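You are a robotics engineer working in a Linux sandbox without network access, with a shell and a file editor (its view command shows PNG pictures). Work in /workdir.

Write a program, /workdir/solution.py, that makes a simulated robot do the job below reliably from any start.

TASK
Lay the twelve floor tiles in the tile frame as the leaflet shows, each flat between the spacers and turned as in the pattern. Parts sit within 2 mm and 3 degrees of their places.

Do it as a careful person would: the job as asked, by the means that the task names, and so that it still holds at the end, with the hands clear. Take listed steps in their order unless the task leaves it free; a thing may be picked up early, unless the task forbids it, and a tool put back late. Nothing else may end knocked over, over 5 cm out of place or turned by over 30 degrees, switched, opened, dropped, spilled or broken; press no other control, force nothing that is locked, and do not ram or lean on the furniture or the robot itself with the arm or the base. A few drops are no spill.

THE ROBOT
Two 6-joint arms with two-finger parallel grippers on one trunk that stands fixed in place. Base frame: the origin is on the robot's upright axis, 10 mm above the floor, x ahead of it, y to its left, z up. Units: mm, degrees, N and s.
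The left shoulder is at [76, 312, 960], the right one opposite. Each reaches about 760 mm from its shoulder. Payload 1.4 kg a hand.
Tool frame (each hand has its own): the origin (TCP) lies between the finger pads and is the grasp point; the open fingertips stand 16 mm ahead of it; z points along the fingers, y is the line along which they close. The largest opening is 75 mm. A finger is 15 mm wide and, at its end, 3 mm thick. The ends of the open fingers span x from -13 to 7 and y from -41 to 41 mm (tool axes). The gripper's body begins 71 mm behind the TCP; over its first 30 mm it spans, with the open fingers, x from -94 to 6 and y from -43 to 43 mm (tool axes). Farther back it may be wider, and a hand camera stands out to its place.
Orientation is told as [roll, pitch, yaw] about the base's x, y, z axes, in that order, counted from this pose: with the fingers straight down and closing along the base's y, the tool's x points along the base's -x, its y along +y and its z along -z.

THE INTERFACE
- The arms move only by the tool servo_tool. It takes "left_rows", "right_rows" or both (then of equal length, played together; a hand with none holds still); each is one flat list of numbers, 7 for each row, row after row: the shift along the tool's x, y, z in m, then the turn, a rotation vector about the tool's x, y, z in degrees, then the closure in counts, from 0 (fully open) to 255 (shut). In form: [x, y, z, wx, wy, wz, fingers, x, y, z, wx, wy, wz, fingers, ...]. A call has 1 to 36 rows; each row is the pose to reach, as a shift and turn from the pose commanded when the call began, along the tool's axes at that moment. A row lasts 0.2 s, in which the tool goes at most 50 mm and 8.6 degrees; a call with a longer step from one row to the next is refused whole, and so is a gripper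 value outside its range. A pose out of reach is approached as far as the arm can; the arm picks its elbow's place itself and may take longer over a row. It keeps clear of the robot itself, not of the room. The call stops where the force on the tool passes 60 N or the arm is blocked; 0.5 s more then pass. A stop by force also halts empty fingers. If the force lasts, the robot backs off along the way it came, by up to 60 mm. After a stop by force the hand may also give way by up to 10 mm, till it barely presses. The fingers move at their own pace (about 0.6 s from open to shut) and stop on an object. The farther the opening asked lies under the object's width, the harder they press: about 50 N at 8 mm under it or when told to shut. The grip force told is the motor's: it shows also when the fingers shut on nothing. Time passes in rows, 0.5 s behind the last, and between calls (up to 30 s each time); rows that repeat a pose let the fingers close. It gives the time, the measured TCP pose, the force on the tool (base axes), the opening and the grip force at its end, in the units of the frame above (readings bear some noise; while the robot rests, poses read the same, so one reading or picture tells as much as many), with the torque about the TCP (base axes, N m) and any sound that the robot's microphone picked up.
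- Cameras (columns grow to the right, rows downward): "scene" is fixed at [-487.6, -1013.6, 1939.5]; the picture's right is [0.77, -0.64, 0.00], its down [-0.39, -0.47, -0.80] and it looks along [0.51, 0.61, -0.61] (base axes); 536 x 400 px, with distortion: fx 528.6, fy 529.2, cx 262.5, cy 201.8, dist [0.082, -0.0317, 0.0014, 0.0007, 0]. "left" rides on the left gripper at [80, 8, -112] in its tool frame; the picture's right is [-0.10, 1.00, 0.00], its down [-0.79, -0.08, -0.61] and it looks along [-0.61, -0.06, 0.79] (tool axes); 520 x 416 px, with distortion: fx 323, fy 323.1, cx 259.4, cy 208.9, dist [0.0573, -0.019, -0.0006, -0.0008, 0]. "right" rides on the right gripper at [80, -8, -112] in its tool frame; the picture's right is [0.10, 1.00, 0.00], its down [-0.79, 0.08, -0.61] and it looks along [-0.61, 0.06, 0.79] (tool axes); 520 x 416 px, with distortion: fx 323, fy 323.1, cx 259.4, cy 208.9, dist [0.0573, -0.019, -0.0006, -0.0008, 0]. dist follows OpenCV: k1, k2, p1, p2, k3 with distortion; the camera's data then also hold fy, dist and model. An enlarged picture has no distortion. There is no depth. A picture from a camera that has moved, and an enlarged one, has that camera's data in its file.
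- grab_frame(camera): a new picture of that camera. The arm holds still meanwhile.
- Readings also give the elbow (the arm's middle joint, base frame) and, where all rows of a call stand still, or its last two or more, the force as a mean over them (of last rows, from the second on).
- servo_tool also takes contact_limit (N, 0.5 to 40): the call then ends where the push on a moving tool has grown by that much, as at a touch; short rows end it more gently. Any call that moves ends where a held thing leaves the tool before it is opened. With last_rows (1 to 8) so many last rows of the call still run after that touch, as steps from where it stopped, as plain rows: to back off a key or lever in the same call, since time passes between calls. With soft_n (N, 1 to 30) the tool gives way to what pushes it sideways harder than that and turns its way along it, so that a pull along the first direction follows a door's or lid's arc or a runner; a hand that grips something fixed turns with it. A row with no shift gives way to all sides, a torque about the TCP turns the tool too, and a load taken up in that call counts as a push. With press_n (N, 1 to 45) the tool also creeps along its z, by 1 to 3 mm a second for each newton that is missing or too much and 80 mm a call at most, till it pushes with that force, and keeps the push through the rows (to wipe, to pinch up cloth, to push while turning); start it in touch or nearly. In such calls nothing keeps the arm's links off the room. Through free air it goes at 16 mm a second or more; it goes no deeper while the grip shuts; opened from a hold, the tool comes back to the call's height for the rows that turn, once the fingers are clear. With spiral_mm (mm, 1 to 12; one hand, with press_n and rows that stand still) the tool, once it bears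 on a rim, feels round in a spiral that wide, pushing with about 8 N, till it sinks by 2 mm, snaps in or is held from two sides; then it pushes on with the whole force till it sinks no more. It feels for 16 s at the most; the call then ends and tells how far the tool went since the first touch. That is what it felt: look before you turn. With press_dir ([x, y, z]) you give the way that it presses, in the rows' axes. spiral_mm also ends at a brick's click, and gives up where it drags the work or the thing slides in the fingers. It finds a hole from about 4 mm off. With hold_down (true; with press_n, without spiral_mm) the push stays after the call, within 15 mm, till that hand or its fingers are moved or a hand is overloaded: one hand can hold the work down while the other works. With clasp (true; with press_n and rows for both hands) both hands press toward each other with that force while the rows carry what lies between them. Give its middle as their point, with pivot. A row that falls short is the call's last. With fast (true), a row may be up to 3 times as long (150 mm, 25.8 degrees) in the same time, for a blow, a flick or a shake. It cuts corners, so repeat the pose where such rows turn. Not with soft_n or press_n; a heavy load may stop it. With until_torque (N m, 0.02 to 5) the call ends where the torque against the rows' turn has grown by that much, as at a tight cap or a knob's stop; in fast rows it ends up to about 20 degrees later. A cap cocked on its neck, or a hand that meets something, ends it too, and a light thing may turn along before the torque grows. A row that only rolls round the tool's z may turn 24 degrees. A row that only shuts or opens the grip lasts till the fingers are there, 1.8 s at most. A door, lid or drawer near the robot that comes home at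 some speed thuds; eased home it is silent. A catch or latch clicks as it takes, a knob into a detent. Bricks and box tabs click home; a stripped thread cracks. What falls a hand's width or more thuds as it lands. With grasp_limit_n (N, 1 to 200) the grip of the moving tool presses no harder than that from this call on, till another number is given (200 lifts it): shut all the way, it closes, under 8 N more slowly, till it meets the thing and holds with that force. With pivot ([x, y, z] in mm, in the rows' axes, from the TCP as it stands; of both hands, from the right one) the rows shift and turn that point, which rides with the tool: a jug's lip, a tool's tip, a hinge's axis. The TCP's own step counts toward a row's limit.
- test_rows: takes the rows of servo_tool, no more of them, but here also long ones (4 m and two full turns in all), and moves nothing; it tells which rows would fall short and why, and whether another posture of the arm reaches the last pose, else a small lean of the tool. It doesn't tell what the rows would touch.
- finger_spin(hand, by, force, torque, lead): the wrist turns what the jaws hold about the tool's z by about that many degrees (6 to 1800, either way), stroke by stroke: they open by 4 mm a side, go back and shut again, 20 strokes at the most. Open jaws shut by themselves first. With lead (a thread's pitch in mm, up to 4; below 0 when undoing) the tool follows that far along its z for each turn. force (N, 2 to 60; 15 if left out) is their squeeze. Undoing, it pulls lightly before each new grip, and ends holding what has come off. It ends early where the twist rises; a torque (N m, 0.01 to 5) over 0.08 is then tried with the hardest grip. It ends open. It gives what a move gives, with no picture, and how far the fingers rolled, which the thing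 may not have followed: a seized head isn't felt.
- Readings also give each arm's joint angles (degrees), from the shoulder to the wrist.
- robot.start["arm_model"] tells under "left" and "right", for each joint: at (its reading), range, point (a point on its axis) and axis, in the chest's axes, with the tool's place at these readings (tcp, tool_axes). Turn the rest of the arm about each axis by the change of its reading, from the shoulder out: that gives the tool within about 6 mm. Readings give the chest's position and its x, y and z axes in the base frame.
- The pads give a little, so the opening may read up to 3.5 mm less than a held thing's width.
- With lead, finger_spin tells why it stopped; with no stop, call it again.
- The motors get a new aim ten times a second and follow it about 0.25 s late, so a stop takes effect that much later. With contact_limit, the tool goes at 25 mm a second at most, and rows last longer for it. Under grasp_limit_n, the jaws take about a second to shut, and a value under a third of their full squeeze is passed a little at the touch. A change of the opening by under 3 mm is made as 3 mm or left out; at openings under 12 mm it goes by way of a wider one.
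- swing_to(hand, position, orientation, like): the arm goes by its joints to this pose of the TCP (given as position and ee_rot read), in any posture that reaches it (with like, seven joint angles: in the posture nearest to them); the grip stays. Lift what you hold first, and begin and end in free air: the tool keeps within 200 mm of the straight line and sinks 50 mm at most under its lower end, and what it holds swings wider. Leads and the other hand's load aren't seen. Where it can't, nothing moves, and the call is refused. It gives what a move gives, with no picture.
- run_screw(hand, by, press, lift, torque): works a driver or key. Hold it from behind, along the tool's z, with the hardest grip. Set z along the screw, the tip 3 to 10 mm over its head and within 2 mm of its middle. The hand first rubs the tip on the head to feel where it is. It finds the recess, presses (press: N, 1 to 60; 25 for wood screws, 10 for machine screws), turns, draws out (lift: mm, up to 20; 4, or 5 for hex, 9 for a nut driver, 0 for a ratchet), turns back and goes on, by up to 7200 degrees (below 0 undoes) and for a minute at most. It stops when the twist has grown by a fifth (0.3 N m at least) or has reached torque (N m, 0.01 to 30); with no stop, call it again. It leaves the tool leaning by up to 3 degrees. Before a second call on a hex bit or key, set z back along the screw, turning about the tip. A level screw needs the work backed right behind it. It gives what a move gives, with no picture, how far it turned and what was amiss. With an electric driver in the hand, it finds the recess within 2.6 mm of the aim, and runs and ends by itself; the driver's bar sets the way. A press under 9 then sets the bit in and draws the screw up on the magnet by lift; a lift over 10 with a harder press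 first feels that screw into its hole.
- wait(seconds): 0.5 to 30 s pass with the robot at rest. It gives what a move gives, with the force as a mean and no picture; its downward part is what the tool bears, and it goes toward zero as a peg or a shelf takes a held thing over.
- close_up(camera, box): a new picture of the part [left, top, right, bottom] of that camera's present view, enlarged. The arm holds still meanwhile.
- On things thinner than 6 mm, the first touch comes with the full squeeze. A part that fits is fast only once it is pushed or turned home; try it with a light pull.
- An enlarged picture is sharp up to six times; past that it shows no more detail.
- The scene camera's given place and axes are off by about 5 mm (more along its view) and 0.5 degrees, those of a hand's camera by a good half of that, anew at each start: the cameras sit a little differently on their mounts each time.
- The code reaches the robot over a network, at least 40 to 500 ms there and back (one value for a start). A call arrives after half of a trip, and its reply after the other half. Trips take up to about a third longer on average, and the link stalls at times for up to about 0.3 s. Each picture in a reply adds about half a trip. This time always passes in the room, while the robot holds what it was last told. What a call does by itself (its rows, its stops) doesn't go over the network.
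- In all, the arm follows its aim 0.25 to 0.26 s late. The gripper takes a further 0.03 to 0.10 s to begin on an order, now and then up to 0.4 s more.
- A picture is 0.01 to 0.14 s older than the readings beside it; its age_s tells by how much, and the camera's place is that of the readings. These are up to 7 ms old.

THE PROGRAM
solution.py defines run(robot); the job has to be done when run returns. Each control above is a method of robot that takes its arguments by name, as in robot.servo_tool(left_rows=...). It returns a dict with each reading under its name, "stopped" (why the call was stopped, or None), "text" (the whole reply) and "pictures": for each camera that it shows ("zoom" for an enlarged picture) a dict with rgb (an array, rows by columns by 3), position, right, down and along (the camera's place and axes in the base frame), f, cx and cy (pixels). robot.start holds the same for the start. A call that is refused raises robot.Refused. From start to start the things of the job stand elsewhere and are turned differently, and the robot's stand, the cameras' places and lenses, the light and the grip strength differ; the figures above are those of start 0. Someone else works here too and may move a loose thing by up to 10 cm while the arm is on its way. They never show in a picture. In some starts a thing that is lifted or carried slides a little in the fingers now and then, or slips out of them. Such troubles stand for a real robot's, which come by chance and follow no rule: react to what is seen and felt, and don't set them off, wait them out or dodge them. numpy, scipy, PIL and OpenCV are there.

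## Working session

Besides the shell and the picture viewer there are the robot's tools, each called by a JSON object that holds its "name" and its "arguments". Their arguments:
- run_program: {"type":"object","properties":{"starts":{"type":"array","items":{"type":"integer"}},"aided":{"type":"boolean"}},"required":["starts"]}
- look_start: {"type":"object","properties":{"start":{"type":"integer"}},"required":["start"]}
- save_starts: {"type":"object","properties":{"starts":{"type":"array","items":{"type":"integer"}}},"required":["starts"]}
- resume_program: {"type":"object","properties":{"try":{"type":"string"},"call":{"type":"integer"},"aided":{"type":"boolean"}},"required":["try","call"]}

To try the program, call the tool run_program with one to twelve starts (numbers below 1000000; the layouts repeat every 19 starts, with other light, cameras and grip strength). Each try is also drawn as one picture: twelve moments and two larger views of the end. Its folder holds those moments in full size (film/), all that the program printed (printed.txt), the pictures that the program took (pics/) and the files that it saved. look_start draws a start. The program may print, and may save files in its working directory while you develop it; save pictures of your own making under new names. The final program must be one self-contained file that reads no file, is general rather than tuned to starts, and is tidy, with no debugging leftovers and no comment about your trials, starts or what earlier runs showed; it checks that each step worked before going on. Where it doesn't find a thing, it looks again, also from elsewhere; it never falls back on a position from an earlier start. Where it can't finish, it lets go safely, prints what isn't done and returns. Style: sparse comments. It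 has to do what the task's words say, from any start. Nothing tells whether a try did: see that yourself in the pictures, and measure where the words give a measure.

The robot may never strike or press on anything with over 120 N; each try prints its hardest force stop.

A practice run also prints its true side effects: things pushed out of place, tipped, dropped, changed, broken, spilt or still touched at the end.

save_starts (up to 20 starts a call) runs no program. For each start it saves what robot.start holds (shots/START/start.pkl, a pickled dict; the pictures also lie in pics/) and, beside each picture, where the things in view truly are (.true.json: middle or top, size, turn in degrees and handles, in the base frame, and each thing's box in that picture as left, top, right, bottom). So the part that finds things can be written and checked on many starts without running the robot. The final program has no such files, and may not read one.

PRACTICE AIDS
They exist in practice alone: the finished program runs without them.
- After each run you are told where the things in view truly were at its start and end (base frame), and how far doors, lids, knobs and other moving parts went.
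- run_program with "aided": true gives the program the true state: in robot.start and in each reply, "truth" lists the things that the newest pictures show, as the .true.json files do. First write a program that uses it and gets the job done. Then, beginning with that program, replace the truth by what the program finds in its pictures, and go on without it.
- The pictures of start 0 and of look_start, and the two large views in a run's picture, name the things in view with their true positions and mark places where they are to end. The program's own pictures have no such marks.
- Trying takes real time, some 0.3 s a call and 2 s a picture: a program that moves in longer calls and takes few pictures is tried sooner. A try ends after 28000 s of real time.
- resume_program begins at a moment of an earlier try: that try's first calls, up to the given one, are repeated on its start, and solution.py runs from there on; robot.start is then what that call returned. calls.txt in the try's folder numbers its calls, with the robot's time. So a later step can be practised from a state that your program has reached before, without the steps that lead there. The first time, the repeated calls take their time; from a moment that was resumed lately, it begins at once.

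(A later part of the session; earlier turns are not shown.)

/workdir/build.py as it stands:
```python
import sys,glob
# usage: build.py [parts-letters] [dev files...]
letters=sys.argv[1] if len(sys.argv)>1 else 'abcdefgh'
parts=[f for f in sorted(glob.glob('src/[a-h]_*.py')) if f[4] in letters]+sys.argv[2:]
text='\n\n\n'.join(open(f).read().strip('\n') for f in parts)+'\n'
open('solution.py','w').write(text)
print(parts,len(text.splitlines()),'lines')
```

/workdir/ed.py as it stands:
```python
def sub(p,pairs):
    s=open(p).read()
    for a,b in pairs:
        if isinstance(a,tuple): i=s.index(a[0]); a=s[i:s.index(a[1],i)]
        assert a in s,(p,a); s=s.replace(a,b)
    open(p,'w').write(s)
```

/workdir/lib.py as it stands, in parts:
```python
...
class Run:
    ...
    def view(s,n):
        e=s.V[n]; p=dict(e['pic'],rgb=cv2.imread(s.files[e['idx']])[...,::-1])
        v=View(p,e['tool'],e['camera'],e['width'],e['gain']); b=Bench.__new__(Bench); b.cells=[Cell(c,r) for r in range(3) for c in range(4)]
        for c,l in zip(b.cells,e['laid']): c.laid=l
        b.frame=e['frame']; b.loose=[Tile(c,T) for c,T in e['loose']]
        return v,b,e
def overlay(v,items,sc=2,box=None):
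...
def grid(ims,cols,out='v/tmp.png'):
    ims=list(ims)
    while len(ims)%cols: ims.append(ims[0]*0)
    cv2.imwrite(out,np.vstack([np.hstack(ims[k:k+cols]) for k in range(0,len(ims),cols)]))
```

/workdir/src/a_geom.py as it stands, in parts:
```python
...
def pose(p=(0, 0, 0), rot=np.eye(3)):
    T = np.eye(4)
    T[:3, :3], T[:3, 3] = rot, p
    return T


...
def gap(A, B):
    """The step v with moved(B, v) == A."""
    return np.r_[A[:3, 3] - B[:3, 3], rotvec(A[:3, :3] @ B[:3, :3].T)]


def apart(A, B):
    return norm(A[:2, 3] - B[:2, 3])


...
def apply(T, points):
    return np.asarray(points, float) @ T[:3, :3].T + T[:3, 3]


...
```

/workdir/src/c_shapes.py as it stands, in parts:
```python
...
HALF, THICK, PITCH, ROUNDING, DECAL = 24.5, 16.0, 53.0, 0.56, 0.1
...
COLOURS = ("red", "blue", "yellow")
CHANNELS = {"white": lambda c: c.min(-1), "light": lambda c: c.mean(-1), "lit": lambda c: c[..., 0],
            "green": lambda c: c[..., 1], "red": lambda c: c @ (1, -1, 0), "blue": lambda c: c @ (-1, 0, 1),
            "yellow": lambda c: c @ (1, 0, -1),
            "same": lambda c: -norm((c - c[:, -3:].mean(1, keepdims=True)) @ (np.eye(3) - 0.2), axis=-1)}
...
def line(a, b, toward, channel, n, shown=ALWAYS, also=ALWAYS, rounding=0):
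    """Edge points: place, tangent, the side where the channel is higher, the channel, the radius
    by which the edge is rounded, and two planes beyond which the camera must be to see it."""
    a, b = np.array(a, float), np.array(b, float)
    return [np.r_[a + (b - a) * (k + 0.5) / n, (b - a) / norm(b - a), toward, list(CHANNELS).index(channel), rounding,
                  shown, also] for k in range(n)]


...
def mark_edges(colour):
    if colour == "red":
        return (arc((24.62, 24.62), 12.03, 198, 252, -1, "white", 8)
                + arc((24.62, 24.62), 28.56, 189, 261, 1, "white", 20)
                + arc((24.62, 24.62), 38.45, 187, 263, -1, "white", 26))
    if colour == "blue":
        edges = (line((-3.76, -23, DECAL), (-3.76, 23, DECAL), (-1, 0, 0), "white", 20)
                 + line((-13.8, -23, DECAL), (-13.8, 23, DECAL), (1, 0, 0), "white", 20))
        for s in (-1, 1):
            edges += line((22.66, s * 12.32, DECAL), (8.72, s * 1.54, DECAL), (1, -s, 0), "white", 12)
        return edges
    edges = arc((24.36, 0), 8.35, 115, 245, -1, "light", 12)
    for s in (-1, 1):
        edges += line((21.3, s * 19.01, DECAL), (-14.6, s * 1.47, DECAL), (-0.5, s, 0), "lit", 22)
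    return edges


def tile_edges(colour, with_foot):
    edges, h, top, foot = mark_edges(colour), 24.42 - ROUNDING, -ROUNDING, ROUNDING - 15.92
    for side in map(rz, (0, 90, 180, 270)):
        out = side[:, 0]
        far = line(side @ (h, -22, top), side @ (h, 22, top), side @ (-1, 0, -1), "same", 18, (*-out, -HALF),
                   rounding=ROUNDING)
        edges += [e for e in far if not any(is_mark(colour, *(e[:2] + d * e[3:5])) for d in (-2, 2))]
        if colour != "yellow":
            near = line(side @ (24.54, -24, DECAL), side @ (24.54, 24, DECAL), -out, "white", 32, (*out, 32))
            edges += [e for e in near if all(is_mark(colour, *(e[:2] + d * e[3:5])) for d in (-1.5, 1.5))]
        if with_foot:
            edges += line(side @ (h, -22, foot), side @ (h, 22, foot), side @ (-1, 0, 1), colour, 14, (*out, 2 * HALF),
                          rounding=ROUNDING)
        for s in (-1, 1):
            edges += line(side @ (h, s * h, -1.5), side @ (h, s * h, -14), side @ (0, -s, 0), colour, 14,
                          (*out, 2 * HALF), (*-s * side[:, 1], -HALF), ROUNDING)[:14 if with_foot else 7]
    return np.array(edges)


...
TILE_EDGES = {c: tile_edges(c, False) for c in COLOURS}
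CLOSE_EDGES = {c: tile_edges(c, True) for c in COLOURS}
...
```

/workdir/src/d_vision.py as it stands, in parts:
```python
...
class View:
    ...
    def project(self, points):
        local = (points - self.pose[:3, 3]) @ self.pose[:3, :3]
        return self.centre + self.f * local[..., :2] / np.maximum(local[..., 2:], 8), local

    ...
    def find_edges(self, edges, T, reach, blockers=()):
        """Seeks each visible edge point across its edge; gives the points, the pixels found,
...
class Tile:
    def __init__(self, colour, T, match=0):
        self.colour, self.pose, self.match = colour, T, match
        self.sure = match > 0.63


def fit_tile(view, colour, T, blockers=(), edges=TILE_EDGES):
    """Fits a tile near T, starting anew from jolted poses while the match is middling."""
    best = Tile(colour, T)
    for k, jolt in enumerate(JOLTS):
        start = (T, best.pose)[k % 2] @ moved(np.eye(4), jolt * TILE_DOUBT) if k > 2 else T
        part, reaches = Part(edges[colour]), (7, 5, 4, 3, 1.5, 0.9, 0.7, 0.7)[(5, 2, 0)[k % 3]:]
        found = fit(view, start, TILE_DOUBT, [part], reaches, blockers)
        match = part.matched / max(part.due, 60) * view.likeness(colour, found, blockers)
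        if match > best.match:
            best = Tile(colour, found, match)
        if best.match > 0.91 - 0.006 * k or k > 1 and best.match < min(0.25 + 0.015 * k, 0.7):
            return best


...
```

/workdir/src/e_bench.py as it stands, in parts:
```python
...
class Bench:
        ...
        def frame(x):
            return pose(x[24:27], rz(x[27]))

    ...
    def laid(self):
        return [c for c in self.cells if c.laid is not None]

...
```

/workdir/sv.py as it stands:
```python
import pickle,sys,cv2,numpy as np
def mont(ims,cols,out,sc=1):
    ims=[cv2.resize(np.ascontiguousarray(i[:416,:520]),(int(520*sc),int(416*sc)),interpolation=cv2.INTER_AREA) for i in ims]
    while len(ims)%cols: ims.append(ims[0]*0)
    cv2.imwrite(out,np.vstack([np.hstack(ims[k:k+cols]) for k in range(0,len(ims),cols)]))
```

```bash
cd /workdir && cat > d14.py <<'E'
from lib import *
rng=np.random.default_rng(1)
res=[]
for d in sys.argv[1:]:
    R=Run(d)
    zs=[n for n,e in R.V.items() if 'wide' in e and (e['held'] or e['width']<70)]
    for n in rng.choice(zs,min(len(zs),50),replace=False):
        z,b,e=R.view(n); w,_,ew=R.view(e['wide'])
        if ew['held']: col,T=ew['held'][0],ew['tool']@ew['held'][1]; bl=[b.frame@c.laid for c in b.laid()]
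        else:
            t=min(b.loose,key=lambda t:apart(t.pose,e['at'])); col,T=t.colour,t.pose; bl=[o.pose for o in b.loose if o is not t]
        out=[]
        for E in (TILE_EDGES,CLOSE_EDGES):
            t0=time.time(); a=fit_tile(w,col,T,bl,E); c=fit_tile(z,col,a.pose,bl,E); out.append((a,c,time.time()-t0))
        g=gap(out[0][1].pose,out[1][1].pose)
        res.append([bool(ew['held']),out[0][0].match,out[0][1].match,out[0][2],out[1][0].match,out[1][1].match,out[1][2],*g])
        if norm(g[:3])>1.5 or out[1][1].match<0.72: print(d,n,col,np.array(res[-1]))
res=np.array(res)
for h in (0,1): print(np.percentile(res[res[:,0]==h],[0,5,50,95,100],axis=0))
E
(python3 d14.py 017_start0 017_start6 017_start4 > /tmp/a.txt &  python3 d14.py 017_start3 017_start11 017_start13 > /tmp/b.txt; wait); sleep 5; cat /tmp/a.txt /tmp/b.txt
```

```text
017_start6 3031 red [ 1.00  0.77  0.78  0.73  0.69  0.66  0.86 -0.21  0.21 -0.01  0.23 -0.23  0.56]
017_start6 2665 blue [ 1.00  0.84  0.83  0.36  0.68  0.68  0.80  0.49  0.81  0.35  0.17 -0.60  1.45]
017_start6 3254 blue [ 1.00  0.82  0.86  0.36  0.63  0.66  0.87 -0.01 -0.09 -0.07 -0.02 -0.04  0.04]
017_start4 1534 blue [ 0.00  0.90  0.87  0.16  0.74  0.71  0.81  0.07 -0.21 -0.35 -0.30  0.24 -0.13]
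017_start4 519 yellow [ 1.00  0.74  0.71  0.83  0.74  0.72  0.92 -0.01  0.01  0.04  0.34 -0.04  0.08]
[[ 0.00  0.80  0.87  0.01  0.69  0.71  0.01 -0.10 -0.25 -0.35 -0.30 -0.08 -0.13]
 [ 0.00  0.81  0.87  0.01  0.70  0.72  0.01 -0.08 -0.23 -0.20 -0.21 -0.07 -0.08]
 [ 0.00  0.91  0.89  0.09  0.77  0.78  0.66 -0.00 -0.01 -0.01 -0.00  0.00  0.00]
 [ 0.00  0.98  0.99  0.42  0.98  0.99  1.21  0.03  0.03  0.05  0.16  0.13  0.02]
 [ 0.00  0.99  1.00  0.46  0.99  1.00  1.26  0.07  0.03  0.06  0.32  0.24  0.03]]
[[ 1.00  0.72  0.71  0.01  0.63  0.66  0.01 -0.42 -0.35 -0.29 -0.12 -0.60 -0.88]
 [ 1.00  0.74  0.79  0.01  0.72  0.76  0.01 -0.31 -0.12 -0.11 -0.04 -0.25 -0.06]
 [ 1.00  0.95  0.97  0.02  0.88  0.96  0.10 -0.00  0.01  0.03  0.02 -0.06  0.00]
 [ 1.00  0.99  0.99  0.70  0.99  0.99  0.80  0.02  0.13  0.11  0.20  0.07  0.41]
 [ 1.00  0.99  0.99  0.88  0.99  0.99  1.10  0.49  0.81  0.35  0.69  0.42  1.45]]
017_start3 255 blue [ 1.00  0.81  0.78  0.58  0.73  0.70  0.89 -0.13 -0.00  0.07  0.01  0.04  0.02]
017_start13 519 blue [ 1.00  0.88  0.88  0.17  0.78  0.91  0.33  0.35  2.17  1.53  0.50  0.84 -1.14]
017_start13 522 blue [ 1.00  0.86  0.88  0.22  0.78  0.92  0.33  0.37  2.37  1.64  0.54  0.90 -1.23]
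[[ 0.00  0.88  0.89  0.01  0.83  0.76  0.01 -0.15 -0.08 -0.35 -0.20 -0.32 -0.02]
 [ 0.00  0.92  0.89  0.01  0.86  0.80  0.01 -0.10 -0.07 -0.31 -0.19 -0.28 -0.02]
 [ 0.00  0.97  0.98  0.02  0.97  0.98  0.02 -0.00 -0.02 -0.01 -0.00 -0.01  0.00]
 [ 0.00  0.99  1.00  0.08  0.99  1.00  0.42  0.14  0.02  0.03  0.21  0.11  0.12]
 [ 0.00  0.99  1.00  0.12  0.99  1.00  0.57  0.15  0.03  0.03  0.35  0.18  0.16]]
[[ 1.00  0.78  0.78  0.01  0.69  0.70  0.01 -0.32 -0.25 -0.11 -0.08 -0.44 -1.23]
 [ 1.00  0.82  0.79  0.01  0.78  0.76  0.01 -0.21 -0.15 -0.07 -0.05 -0.29 -0.12]
 [ 1.00  0.94  0.97  0.02  0.91  0.93  0.06 -0.01 -0.01  0.02  0.01 -0.02  0.01]
 [ 1.00  0.99  0.99  0.57  0.99  0.99  0.73  0.03  0.09  0.11  0.34  0.13  0.19]
 [ 1.00  0.99  0.99  0.69  0.99  0.99  0.93  0.37  2.37  1.64  0.54  0.90  0.38]]
```

```bash
cd /workdir && cat > d15.py <<'E'
from lib import *
ims=[]
for d,n in (('017_start13',519),('017_start6',3254),('017_start4',1534)):
    R=Run(d); z,b,e=R.view(n); w,_,ew=R.view(e['wide'])
    if ew['held']: col,T=ew['held'][0],ew['tool']@ew['held'][1]; bl=[b.frame@c.laid for c in b.laid()]
    else:
        t=min(b.loose,key=lambda t:apart(t.pose,e['at'])); col,T=t.colour,t.pose; bl=[o.pose for o in b.loose if o is not t]
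    for E in (TILE_EDGES,CLOSE_EDGES):
        a=fit_tile(w,col,T,bl,E); c=fit_tile(z,col,a.pose,bl,E); ims.append(overlay(z,[(CLOSE_EDGES[col],c.pose,bl)],1))
grid([cv2.resize(i,(520,416)) for i in ims],2)
E
python3 d15.py
```

```text
(no output)
```

View /workdir/v/tmp.png

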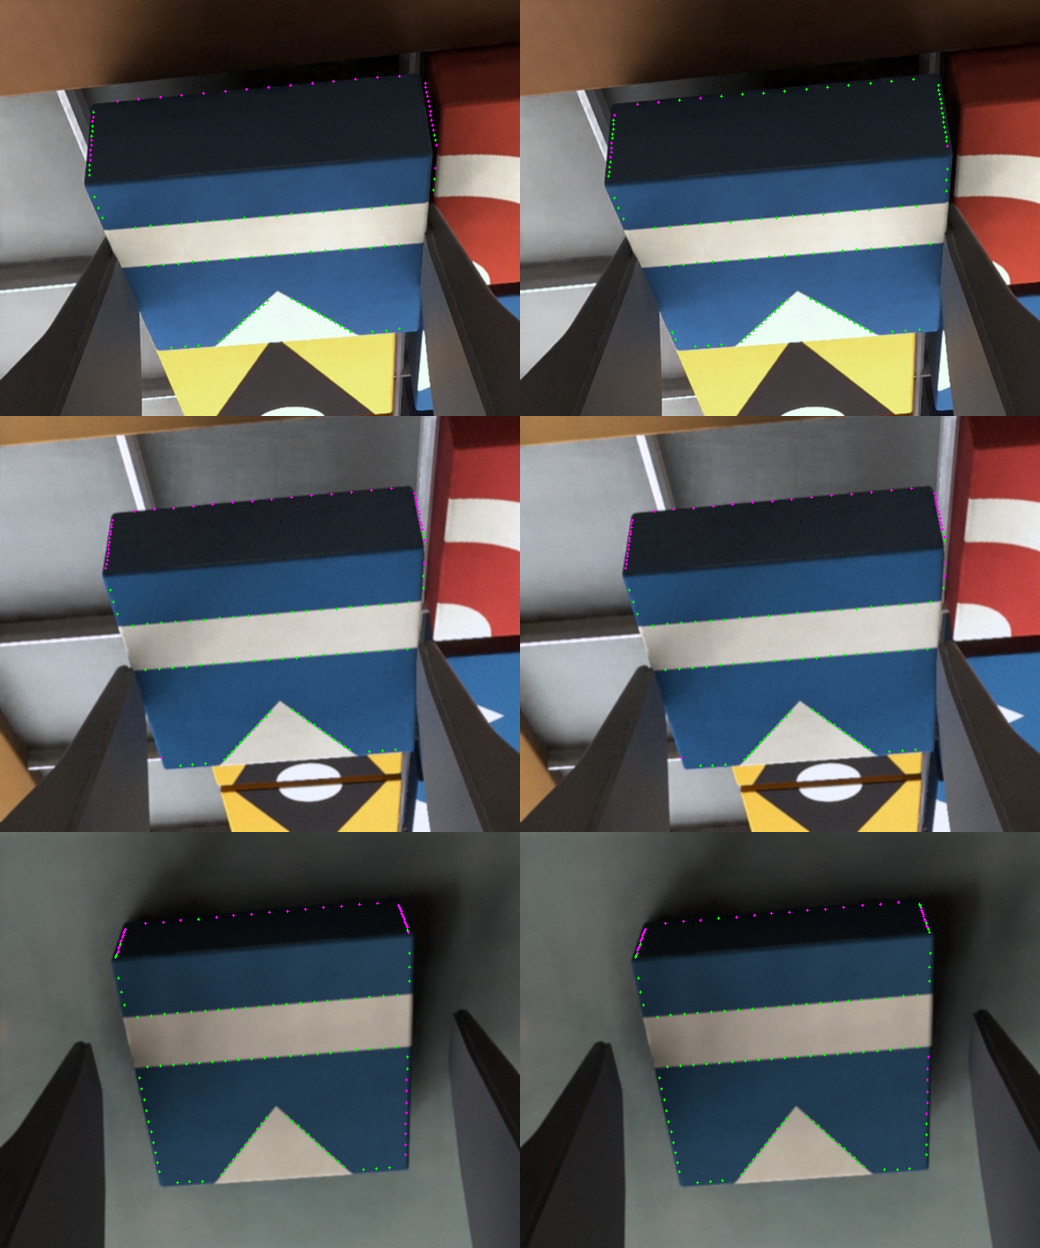

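```bash
cd /workdir && python3 - <<'E'
from ed import sub
sub('d14.py',[("for E in (TILE_EDGES,CLOSE_EDGES):","for E in (CLOSE_EDGES,SAME):"),("rng=np","SAME={c:e.copy() for c,e in CLOSE_EDGES.items()}\nfor c,e in SAME.items(): e[e[:,9]==list(CHANNELS).index(c),9]=7\nrng=np"),
("res.append([bool(ew['held']),","res.append([COLOURS.index(col),"),("for h in (0,1)","for h in (0,1,2)"),("norm(g[:3])>1.5","norm(g[:3])>.8")])
E
(python3 d14.py 017_start0 017_start6 017_start4 > /tmp/a.txt &  python3 d14.py 017_start3 017_start11 017_start13 > /tmp/b.txt; wait); sleep 10; cat /tmp/a.txt /tmp/b.txt
```

```text
017_start0 764 blue [  1.00   0.81   0.82   0.49   0.81   0.86   0.48   5.21 -30.78  13.76  -6.43   3.35   4.64]
017_start6 2971 blue [ 1.00  0.70  0.72  0.94  0.69  0.70  0.86 -0.35  0.12  0.19 -0.08  0.18 -0.17]
017_start6 3031 red [ 0.00  0.69  0.66  0.79  0.74  0.68  0.86  0.02  0.16 -0.14 -0.01 -0.30  0.39]
017_start6 2665 blue [ 1.00  0.68  0.68  0.80  0.96  0.93  0.01 -0.48 -4.11 -1.73 -0.66  0.31 -0.73]
017_start6 3254 blue [ 1.00  0.63  0.66  0.78  0.96  0.98  0.03  0.25  1.80  1.39  0.63  0.57 -0.72]
017_start6 1217 blue [ 1.00  0.72  0.82  0.61  0.78  0.77  0.62  0.65 -0.90 -0.13 -1.14  0.25 -3.52]
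017_start4 519 yellow [ 2.00  0.74  0.72  0.79  0.73  0.71  0.81 -0.15  0.01  0.21 -0.14  0.10 -0.06]
[[ 0.00  0.69  0.66  0.01  0.74  0.68  0.01 -0.07 -0.09 -0.14 -0.11 -0.30 -0.13]
 [ 0.00  0.80  0.84  0.01  0.79  0.81  0.01 -0.05 -0.08 -0.10 -0.11 -0.01 -0.08]
 [ 0.00  0.97  0.98  0.02  0.97  0.98  0.02  0.00 -0.03  0.02 -0.01 -0.00 -0.00]
 [ 0.00  0.99  0.99  0.36  0.99  0.99  0.45  0.05  0.14  0.07  0.05  0.26  0.19]
 [ 0.00  0.99  0.99  0.79  0.99  0.99  0.86  0.34  0.21  0.08  0.18  0.29  0.39]]
[[  1.00   0.63   0.66   0.01   0.69   0.70   0.01  -0.49 -30.78  -1.73  -6.43  -0.17  -3.52]
 [  1.00   0.71   0.73   0.01   0.72   0.76   0.01  -0.38  -0.36  -0.09  -0.15  -0.08  -0.31]
 [  1.00   0.86   0.95   0.14   0.94   0.97   0.02  -0.02  -0.01   0.04  -0.03   0.03  -0.02]
 [  1.00   0.99   0.99   0.86   0.99   0.99   0.76   0.04   0.13   0.20   0.08   0.28   0.06]
 [  1.00   0.99   1.00   1.17   0.99   1.00   0.87   5.21   1.80  13.76   0.63   3.35   4.64]]
[[ 2.00  0.74  0.72  0.01  0.73  0.71  0.01 -0.15 -0.21 -0.29 -0.15 -0.28 -0.09]
 [ 2.00  0.77  0.82  0.01  0.80  0.82  0.01 -0.08 -0.16 -0.23 -0.14 -0.12 -0.09]
 [ 2.00  0.89  0.93  0.05  0.94  0.96  0.02 -0.02 -0.03 -0.05 -0.03  0.03 -0.03]
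 [ 2.00  0.98  0.98  0.51  0.97  0.98  0.38  0.03  0.03  0.10  0.13  0.12  0.19]
 [ 2.00  0.98  0.98  0.79  0.98  0.98  0.81  0.11  0.03  0.21  0.26  0.14  0.20]]
017_start3 255 blue [ 1.00  0.73  0.70  0.94  0.70  0.69  0.94  0.25  0.02 -0.12 -0.08 -0.01 -0.14]
017_start3 559 red [ 0.00  0.86  0.83  0.42  0.83  0.82  0.52 -0.62 -0.32  0.91 -0.11  0.79  0.55]
017_start3 160 blue [ 1.00  0.82  0.78  0.59  0.81  0.76  0.65 -1.07 -0.48  0.41  0.08  0.26  0.38]
[[ 0.00  0.77  0.76  0.01  0.75  0.76  0.01 -0.63 -0.32 -0.23 -0.13 -0.14 -0.14]
 [ 0.00  0.83  0.80  0.01  0.82  0.80  0.01 -0.19 -0.14 -0.09 -0.11 -0.09 -0.06]
 [ 0.00  0.93  0.93  0.04  0.93  0.93  0.02  0.00 -0.00  0.01 -0.00 -0.00  0.00]
 [ 0.00  0.99  0.99  0.50  0.99  0.99  0.55  0.16  0.10  0.16  0.06  0.22  0.09]
 [ 0.00  0.99  1.00  0.81  0.99  1.00  0.89  0.29  0.14  0.91  0.09  0.79  0.55]]
[[ 1.00  0.69  0.70  0.01  0.70  0.69  0.01 -1.07 -0.48 -0.16 -0.19 -0.08 -0.16]
 [ 1.00  0.78  0.76  0.01  0.79  0.75  0.01 -0.20 -0.08 -0.07 -0.10 -0.05 -0.10]
 [ 1.00  0.95  0.97  0.02  0.95  0.97  0.02  0.00 -0.00  0.00 -0.01 -0.00 -0.01]
 [ 1.00  0.99  0.99  0.74  0.99  0.99  0.76  0.07  0.06  0.14  0.04  0.12  0.05]
 [ 1.00  0.99  1.00  0.94  0.99  1.00  0.94  0.25  0.07  0.41  0.16  0.26  0.38]]
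[[ 2.00  0.78  0.82  0.01  0.81  0.84  0.01 -0.05 -0.20 -0.15 -0.09 -0.17 -0.12]
 [ 2.00  0.79  0.83  0.01  0.82  0.84  0.01 -0.01 -0.20 -0.14 -0.08 -0.12 -0.12]
 [ 2.00  0.87  0.89  0.18  0.91  0.91  0.10  0.03  0.02 -0.03  0.00 -0.02 -0.01]
 [ 2.00  0.97  0.98  0.38  0.97  0.98  0.31  0.10  0.06  0.07  0.11  0.08  0.08]
 [ 2.00  0.98  0.98  0.48  0.98  0.99  0.39  0.11  0.07  0.08  0.22  0.11  0.11]]
```

```bash
cd /workdir && python3 - <<'E'
from ed import sub
sub('d15.py',[("(('017_start13',519),('017_start6',3254),('017_start4',1534))","(('017_start0',764),('017_start6',2665),('017_start6',1217))"),("for E in (TILE_EDGES,CLOSE_EDGES):","for E in (CLOSE_EDGES,SAME):"),("ims=[]","ims=[]\nSAME={c:e.copy() for c,e in CLOSE_EDGES.items()}\nfor c,e in SAME.items(): e[e[:,9]==list(CHANNELS).index(c),9]=7"),("CLOSE_EDGES[col],c.pose,bl)],1))","E[col],c.pose,bl)],1)); print(n,a.match,c.match,gap(a.pose,T),gap(c.pose,T))")])
E
python3 d15.py
```

```text
764 0.8130386297784287 0.8223791440430386 [-0.03  0.31 -0.13 -0.17 -0.02 -0.01] [-0.03  0.19 -0.06 -0.17 -0.01 -0.04]
764 0.8064231391466301 0.8556809993367291 [-0.07  0.53 -0.24 -0.14 -0.05 -0.11] [ -5.25  30.98 -13.82   6.27  -3.35  -4.68]
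2665 0.6785068196932799 0.6762201801484651 [ 0.07 -0.41 -0.00 -4.71  0.27 -0.20] [-0.43 -4.36 -1.65 -5.32  0.57 -0.91]
2665 0.9601032869515829 0.9333435565314429 [ 0.01 -0.68 -0.12 -4.76  0.31 -0.31] [ 0.06 -0.25  0.07 -4.67  0.23 -0.19]
1217 0.7249292987296626 0.8156609759105596 [-0.65 -0.14  0.27 -0.09 -0.23 -0.04] [ 0.39  0.00 -0.08  0.03  0.21 -0.00]
1217 0.7788538009210307 0.7711865189783567 [-0.80 -0.20  0.29 -0.03 -0.33  0.02] [-0.26  0.90  0.05  1.17 -0.04  3.52]
```

View /workdir/v/tmp.png

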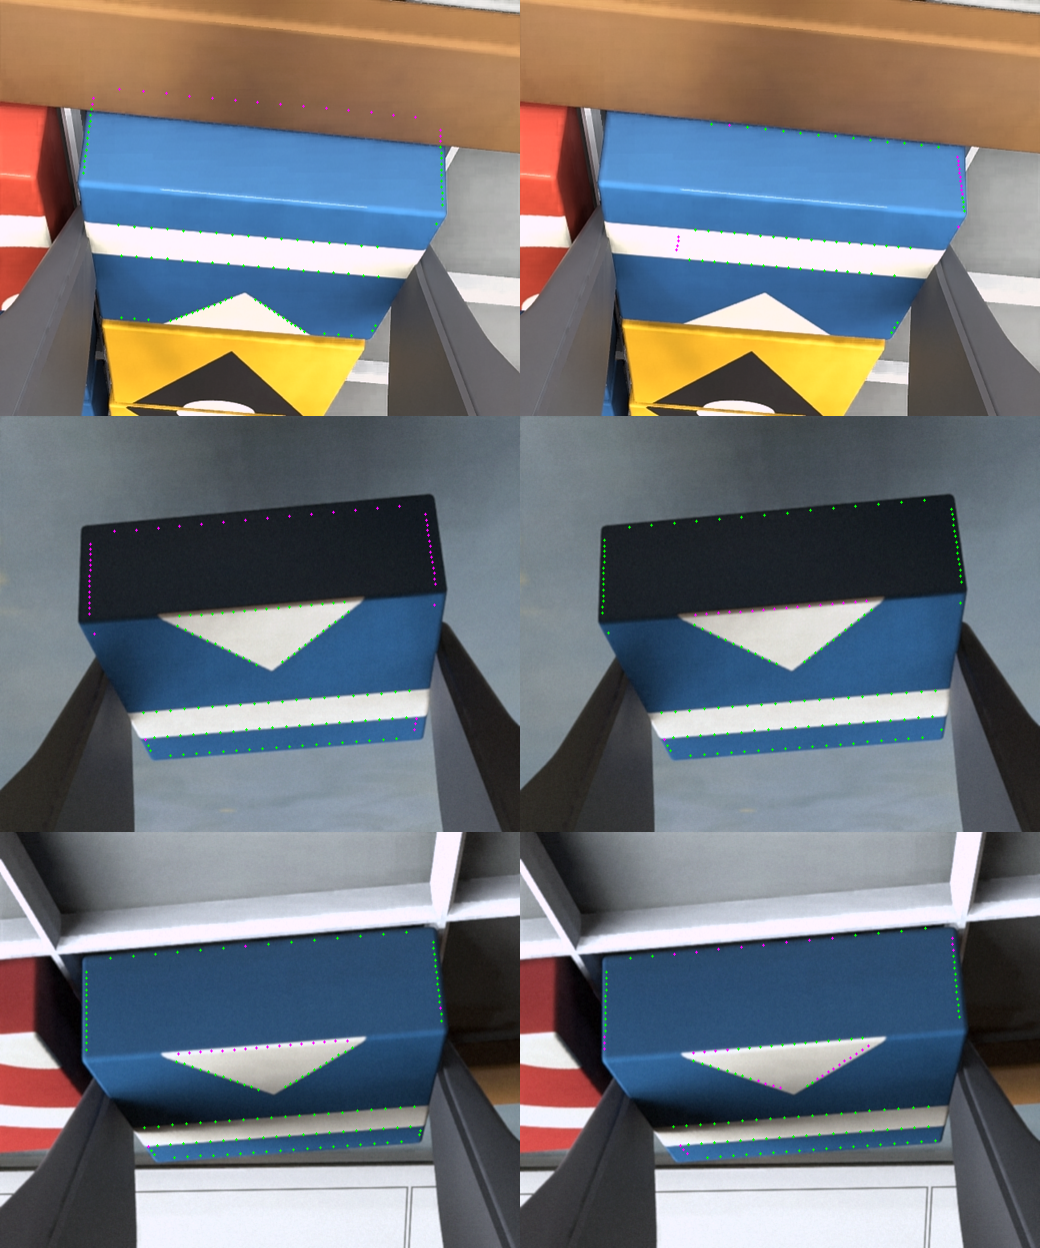

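```bash
cd /workdir && python3 - <<'E'
from ed import sub
sub('src/c_shapes.py',[(("        if with_foot:","    return np.array(edges)"),"""        for s in (-1, 1):
            for channel, z in ((colour, -1.5), ("same", -7.5))[:1 + with_foot]:
                edges += line(side @ (h, s * h, z), side @ (h, s * h, z - 6), side @ (0, -s, 0), channel, 7,
                              (*out, 2 * HALF), (*-s * side[:, 1], -HALF), ROUNDING)
        for channel in (colour, "same") if with_foot else ():
            edges += line(side @ (h, -24, foot), side @ (h, 24, foot), side @ (-1, 0, 1), channel, 6,
                          (*out, 2 * HALF), rounding=ROUNDING)
""")])
sub('src/d_vision.py',[("        if match > best.match:\n","        if match - 0.005 * apart(found, T) > best.match - 0.005 * apart(best.pose, T):\n")])
E
cat > d16.py <<'E'
from lib import *
rng=np.random.default_rng(1)
near={c:(abs(abs(e[:,:2]).max(1)-24.54)<.005) for c,e in CLOSE_EDGES.items()}
NO={c:e[~near[c]] for c,e in CLOSE_EDGES.items()}
res=[]
for d in ['017_start%d'%i for i in (0,3,4,6,11,13)]:
    R=Run(d)
    zs=[n for n,e in R.V.items() if 'wide' in e and e['held'] and e['held'][0]!='yellow']
    for n in rng.choice(zs,min(len(zs),40),replace=False):
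        z,b,e=R.view(n); w,_,ew=R.view(e['wide'])
        col,T=ew['held'][0],ew['tool']@ew['held'][1]; bl=[b.frame@c.laid for c in b.laid()]
        a=fit_tile(w,col,T,bl,NO); c=fit_tile(z,col,a.pose,bl,NO)
        if c.match<.85: continue
        P,px,nn,due=z.find_edges(CLOSE_EDGES[col][near[col]],c.pose,4,bl)
        if len(P)<6: continue
        at,loc=z.project(apply(c.pose,P)); m=((px-at)*nn).sum(1)*loc[:,2]/z.f
        eye=apply(inv(c.pose),z.pose[:3,3])-P.mean(0); res.append((col=='red',np.degrees(np.arcsin(eye[2]/norm(eye))),np.median(m)))
res=np.array(res)
for r in (0,1):
  for lo in range(10,80,10):
    s=res[(res[:,0]==r)&(res[:,1]>lo)&(res[:,1]<=lo+10)]
    if len(s): print(r,lo,len(s),s[:,1].mean().round(),np.percentile(s[:,2],[10,50,90]))
E
python3 d16.py
```

```text
Traceback (most recent call last):
  File "/workdir/d16.py", line 14, in <module>
    P,px,nn,due=z.find_edges(CLOSE_EDGES[col][near[col]],c.pose,4,bl)
                ~~~~~~~~~~~~^^^^^^^^^^^^^^^^^^^^^^^^^^^^^^^^^^^^^^^^^
  File "/workdir/src/d_vision.py", line 56, in find_edges
    edges = edges[self.shows(apply(T, edges[:, :3]), blockers)]
                  ~~~~~~~~~~^^^^^^^^^^^^^^^^^^^^^^^^^^^^^^^^^^
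  File "/workdir/src/d_vision.py", line 42, in shows
    clear = (self.sample(self.free, pixels[None], way=cv2.INTER_NEAREST)[0] > 0) & (local[:, 2] > 30)
             ~~~~~~~~~~~^^^^^^^^^^^^^^^^^^^^^^^^^^^^^^^^^^^^^^^^^^^^^^^^
  File "/workdir/src/d_vision.py", line 38, in sample
    return cv2.remap(image, u, v, how.pop("way", cv2.INTER_LINEAR), **how)
           ~~~~~~~~~^^^^^^^^^^^^^^^^^^^^^^^^^^^^^^^^^^^^^^^^^^^^^^^^^^^^^^
cv2.error: OpenCV(4.12.0) /io/opencv/modules/imgproc/src/imgwarp.cpp:1703: error: (-215:Assertion failed) !_map1.empty() in function 'remap'
```

```bash
cd /workdir && python3 - <<'E'
from ed import sub
sub('d16.py',[("        P,px,nn,due=z.find_edges(CLOSE_EDGES[col][near[col]],c.pose,4,bl)\n","        try: P,px,nn,due=z.find_edges(CLOSE_EDGES[col][near[col]],c.pose,4,bl)\n        except cv2.error: continue\n")])
E
python3 d16.py
```

```text
0 20 27 24.0 [-0.40 -0.38 -0.35]
0 60 22 64.0 [-0.15 -0.10 -0.07]
1 20 3 28.0 [-0.32 -0.31 -0.30]
1 30 5 39.0 [-0.35 -0.33 -0.31]
1 60 3 65.0 [0.07 0.10 0.27]
```

```bash
cd /workdir && python3 - <<'E'
from ed import sub
sub('src/c_shapes.py',[("side @ (24.54, -24, DECAL), side @ (24.54, 24, DECAL)","side @ (24.42, -24, -0.37), side @ (24.42, 24, -0.37)")])
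sub('d14.py',[("for E in (CLOSE_EDGES,SAME):","for E in (TILE_EDGES,CLOSE_EDGES):"),("len(zs),50","len(zs),80"),("norm(g[:3])>.8","norm(g[:3])>1.2 or abs(g[5])>1")])
E
(python3 d14.py 017_start0 017_start6 017_start4 > /tmp/a.txt &  python3 d14.py 017_start3 017_start11 017_start13 > /tmp/b.txt; wait); cat /tmp/a.txt /tmp/b.txt
```

```text
017_start6 1441 blue [ 1.00  0.79  0.77  0.70  0.74  0.72  1.04 -0.05 -0.45 -0.15 -0.03 -0.02  0.10]
017_start6 3254 blue [ 1.00  0.82  0.86  0.29  0.80  0.82  0.44  0.24  1.64  1.27  0.59  0.51 -0.65]
[[ 0.00  0.81  0.79  0.01  0.78  0.78  0.01 -0.18 -0.50 -0.22 -0.14 -0.51 -0.08]
 [ 0.00  0.89  0.89  0.01  0.82  0.84  0.01 -0.10 -0.11 -0.12 -0.12 -0.11 -0.04]
 [ 0.00  0.98  0.99  0.02  0.98  0.99  0.02  0.00 -0.03  0.04  0.02 -0.04 -0.01]
 [ 0.00  0.99  0.99  0.13  0.99  0.99  0.33  0.02  0.07  0.12  0.13  0.10  0.06]
 [ 0.00  0.99  0.99  0.47  0.99  0.99  0.52  0.41  0.09  0.16  0.83  0.12  0.82]]
[[ 1.00  0.68  0.75  0.01  0.68  0.72  0.01 -0.66 -0.68 -0.35 -0.06 -0.13 -0.65]
 [ 1.00  0.78  0.79  0.01  0.75  0.76  0.01 -0.42 -0.25 -0.12 -0.03 -0.09 -0.06]
 [ 1.00  0.93  0.97  0.02  0.89  0.93  0.09 -0.00  0.03  0.03  0.02 -0.00 -0.01]
 [ 1.00  0.98  0.99  0.50  0.98  0.99  0.67  0.01  0.17  0.16  0.11  0.09  0.19]
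 [ 1.00  0.99  1.00  0.74  0.99  1.00  1.04  0.24  1.64  1.27  0.59  0.78  0.28]]
[[ 2.00  0.86  0.87  0.01  0.77  0.78  0.01 -0.07 -0.11 -0.12 -0.15 -0.07 -0.20]
 [ 2.00  0.87  0.87  0.01  0.79  0.85  0.01 -0.06 -0.07 -0.08 -0.15 -0.07 -0.11]
 [ 2.00  0.94  0.96  0.01  0.94  0.93  0.02 -0.01 -0.00  0.02 -0.01  0.00  0.01]
 [ 2.00  0.98  0.98  0.16  0.98  0.98  0.35  0.05  0.03  0.12  0.15  0.18  0.04]
 [ 2.00  0.98  0.99  0.19  0.98  0.99  0.56  0.09  0.10  0.14  0.20  0.21  0.07]]
017_start13 506 blue [ 1.00  0.87  0.90  0.13  0.86  0.94  0.15  0.24  1.66  1.14  0.36  0.62 -0.87]
017_start13 522 blue [ 1.00  0.86  0.88  0.19  0.83  0.95  0.18  0.38  2.44  1.70  0.57  0.91 -1.26]
017_start13 519 blue [ 1.00  0.88  0.90  0.11  0.82  0.94  0.20  0.35  2.20  1.55  0.51  0.84 -1.14]
017_start13 499 blue [ 1.00  0.88  0.89  0.11  0.86  0.93  0.12  0.26  1.67  1.14  0.38  0.56 -0.82]
[[ 0.00  0.87  0.85  0.01  0.82  0.83  0.01 -0.45 -0.18 -0.28 -0.21 -0.25 -0.09]
 [ 0.00  0.88  0.85  0.01  0.85  0.85  0.01 -0.07 -0.08 -0.10 -0.13 -0.15 -0.06]
 [ 0.00  0.94  0.96  0.01  0.93  0.94  0.02 -0.00 -0.00 -0.01  0.02 -0.02  0.00]
 [ 0.00  0.99  0.99  0.21  0.99  0.99  0.30  0.07  0.03  0.08  0.19  0.07  0.09]
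 [ 0.00  0.99  1.00  0.23  0.99  1.00  0.41  0.12  0.05  0.81  0.22  0.84  0.46]]
[[ 1.00  0.80  0.82  0.01  0.74  0.75  0.01 -0.26 -0.19 -0.08 -0.07 -0.19 -1.26]
 [ 1.00  0.84  0.83  0.01  0.82  0.81  0.01 -0.11 -0.06 -0.05 -0.05 -0.08 -0.07]
 [ 1.00  0.97  0.98  0.01  0.95  0.98  0.01 -0.00 -0.00  0.01  0.00 -0.01 -0.00]
 [ 1.00  0.99  0.99  0.34  0.99  0.99  0.42  0.03  0.06  0.08  0.14  0.14  0.08]
 [ 1.00  0.99  1.00  0.43  0.99  1.00  0.72  0.38  2.44  1.70  0.57  0.91  0.16]]
[[ 2.00  0.82  0.84  0.01  0.78  0.76  0.01 -0.10 -0.20 -0.16 -0.07 -0.45 -0.05]
 [ 2.00  0.86  0.85  0.01  0.81  0.79  0.01 -0.09 -0.13 -0.08 -0.07 -0.25 -0.03]
 [ 2.00  0.90  0.90  0.09  0.88  0.89  0.12 -0.00  0.02  0.01  0.03 -0.02  0.01]
 [ 2.00  0.97  0.98  0.23  0.97  0.98  0.48  0.08  0.06  0.09  0.59  0.06  0.30]
 [ 2.00  0.98  0.99  0.35  0.98  0.99  0.62  0.13  0.42  0.14  0.66  0.06  0.34]]
```

```bash
cd /workdir && sed -i 's/self.sure = match > 0.63/self.sure = match > 0.6/' src/d_vision.py && rm -rf keep/016_* && python3 build.py abcdefg dev/trace.py && python3 -c "import solution" && df -h . | tail -1
```

```text
['src/a_geom.py', 'src/b_arm.py', 'src/c_shapes.py', 'src/d_vision.py', 'src/e_bench.py', 'src/f_plan.py', 'src/g_job.py', 'dev/trace.py'] 1375 lines
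/dev/vda        252G  3.6G   78G   5% /
```

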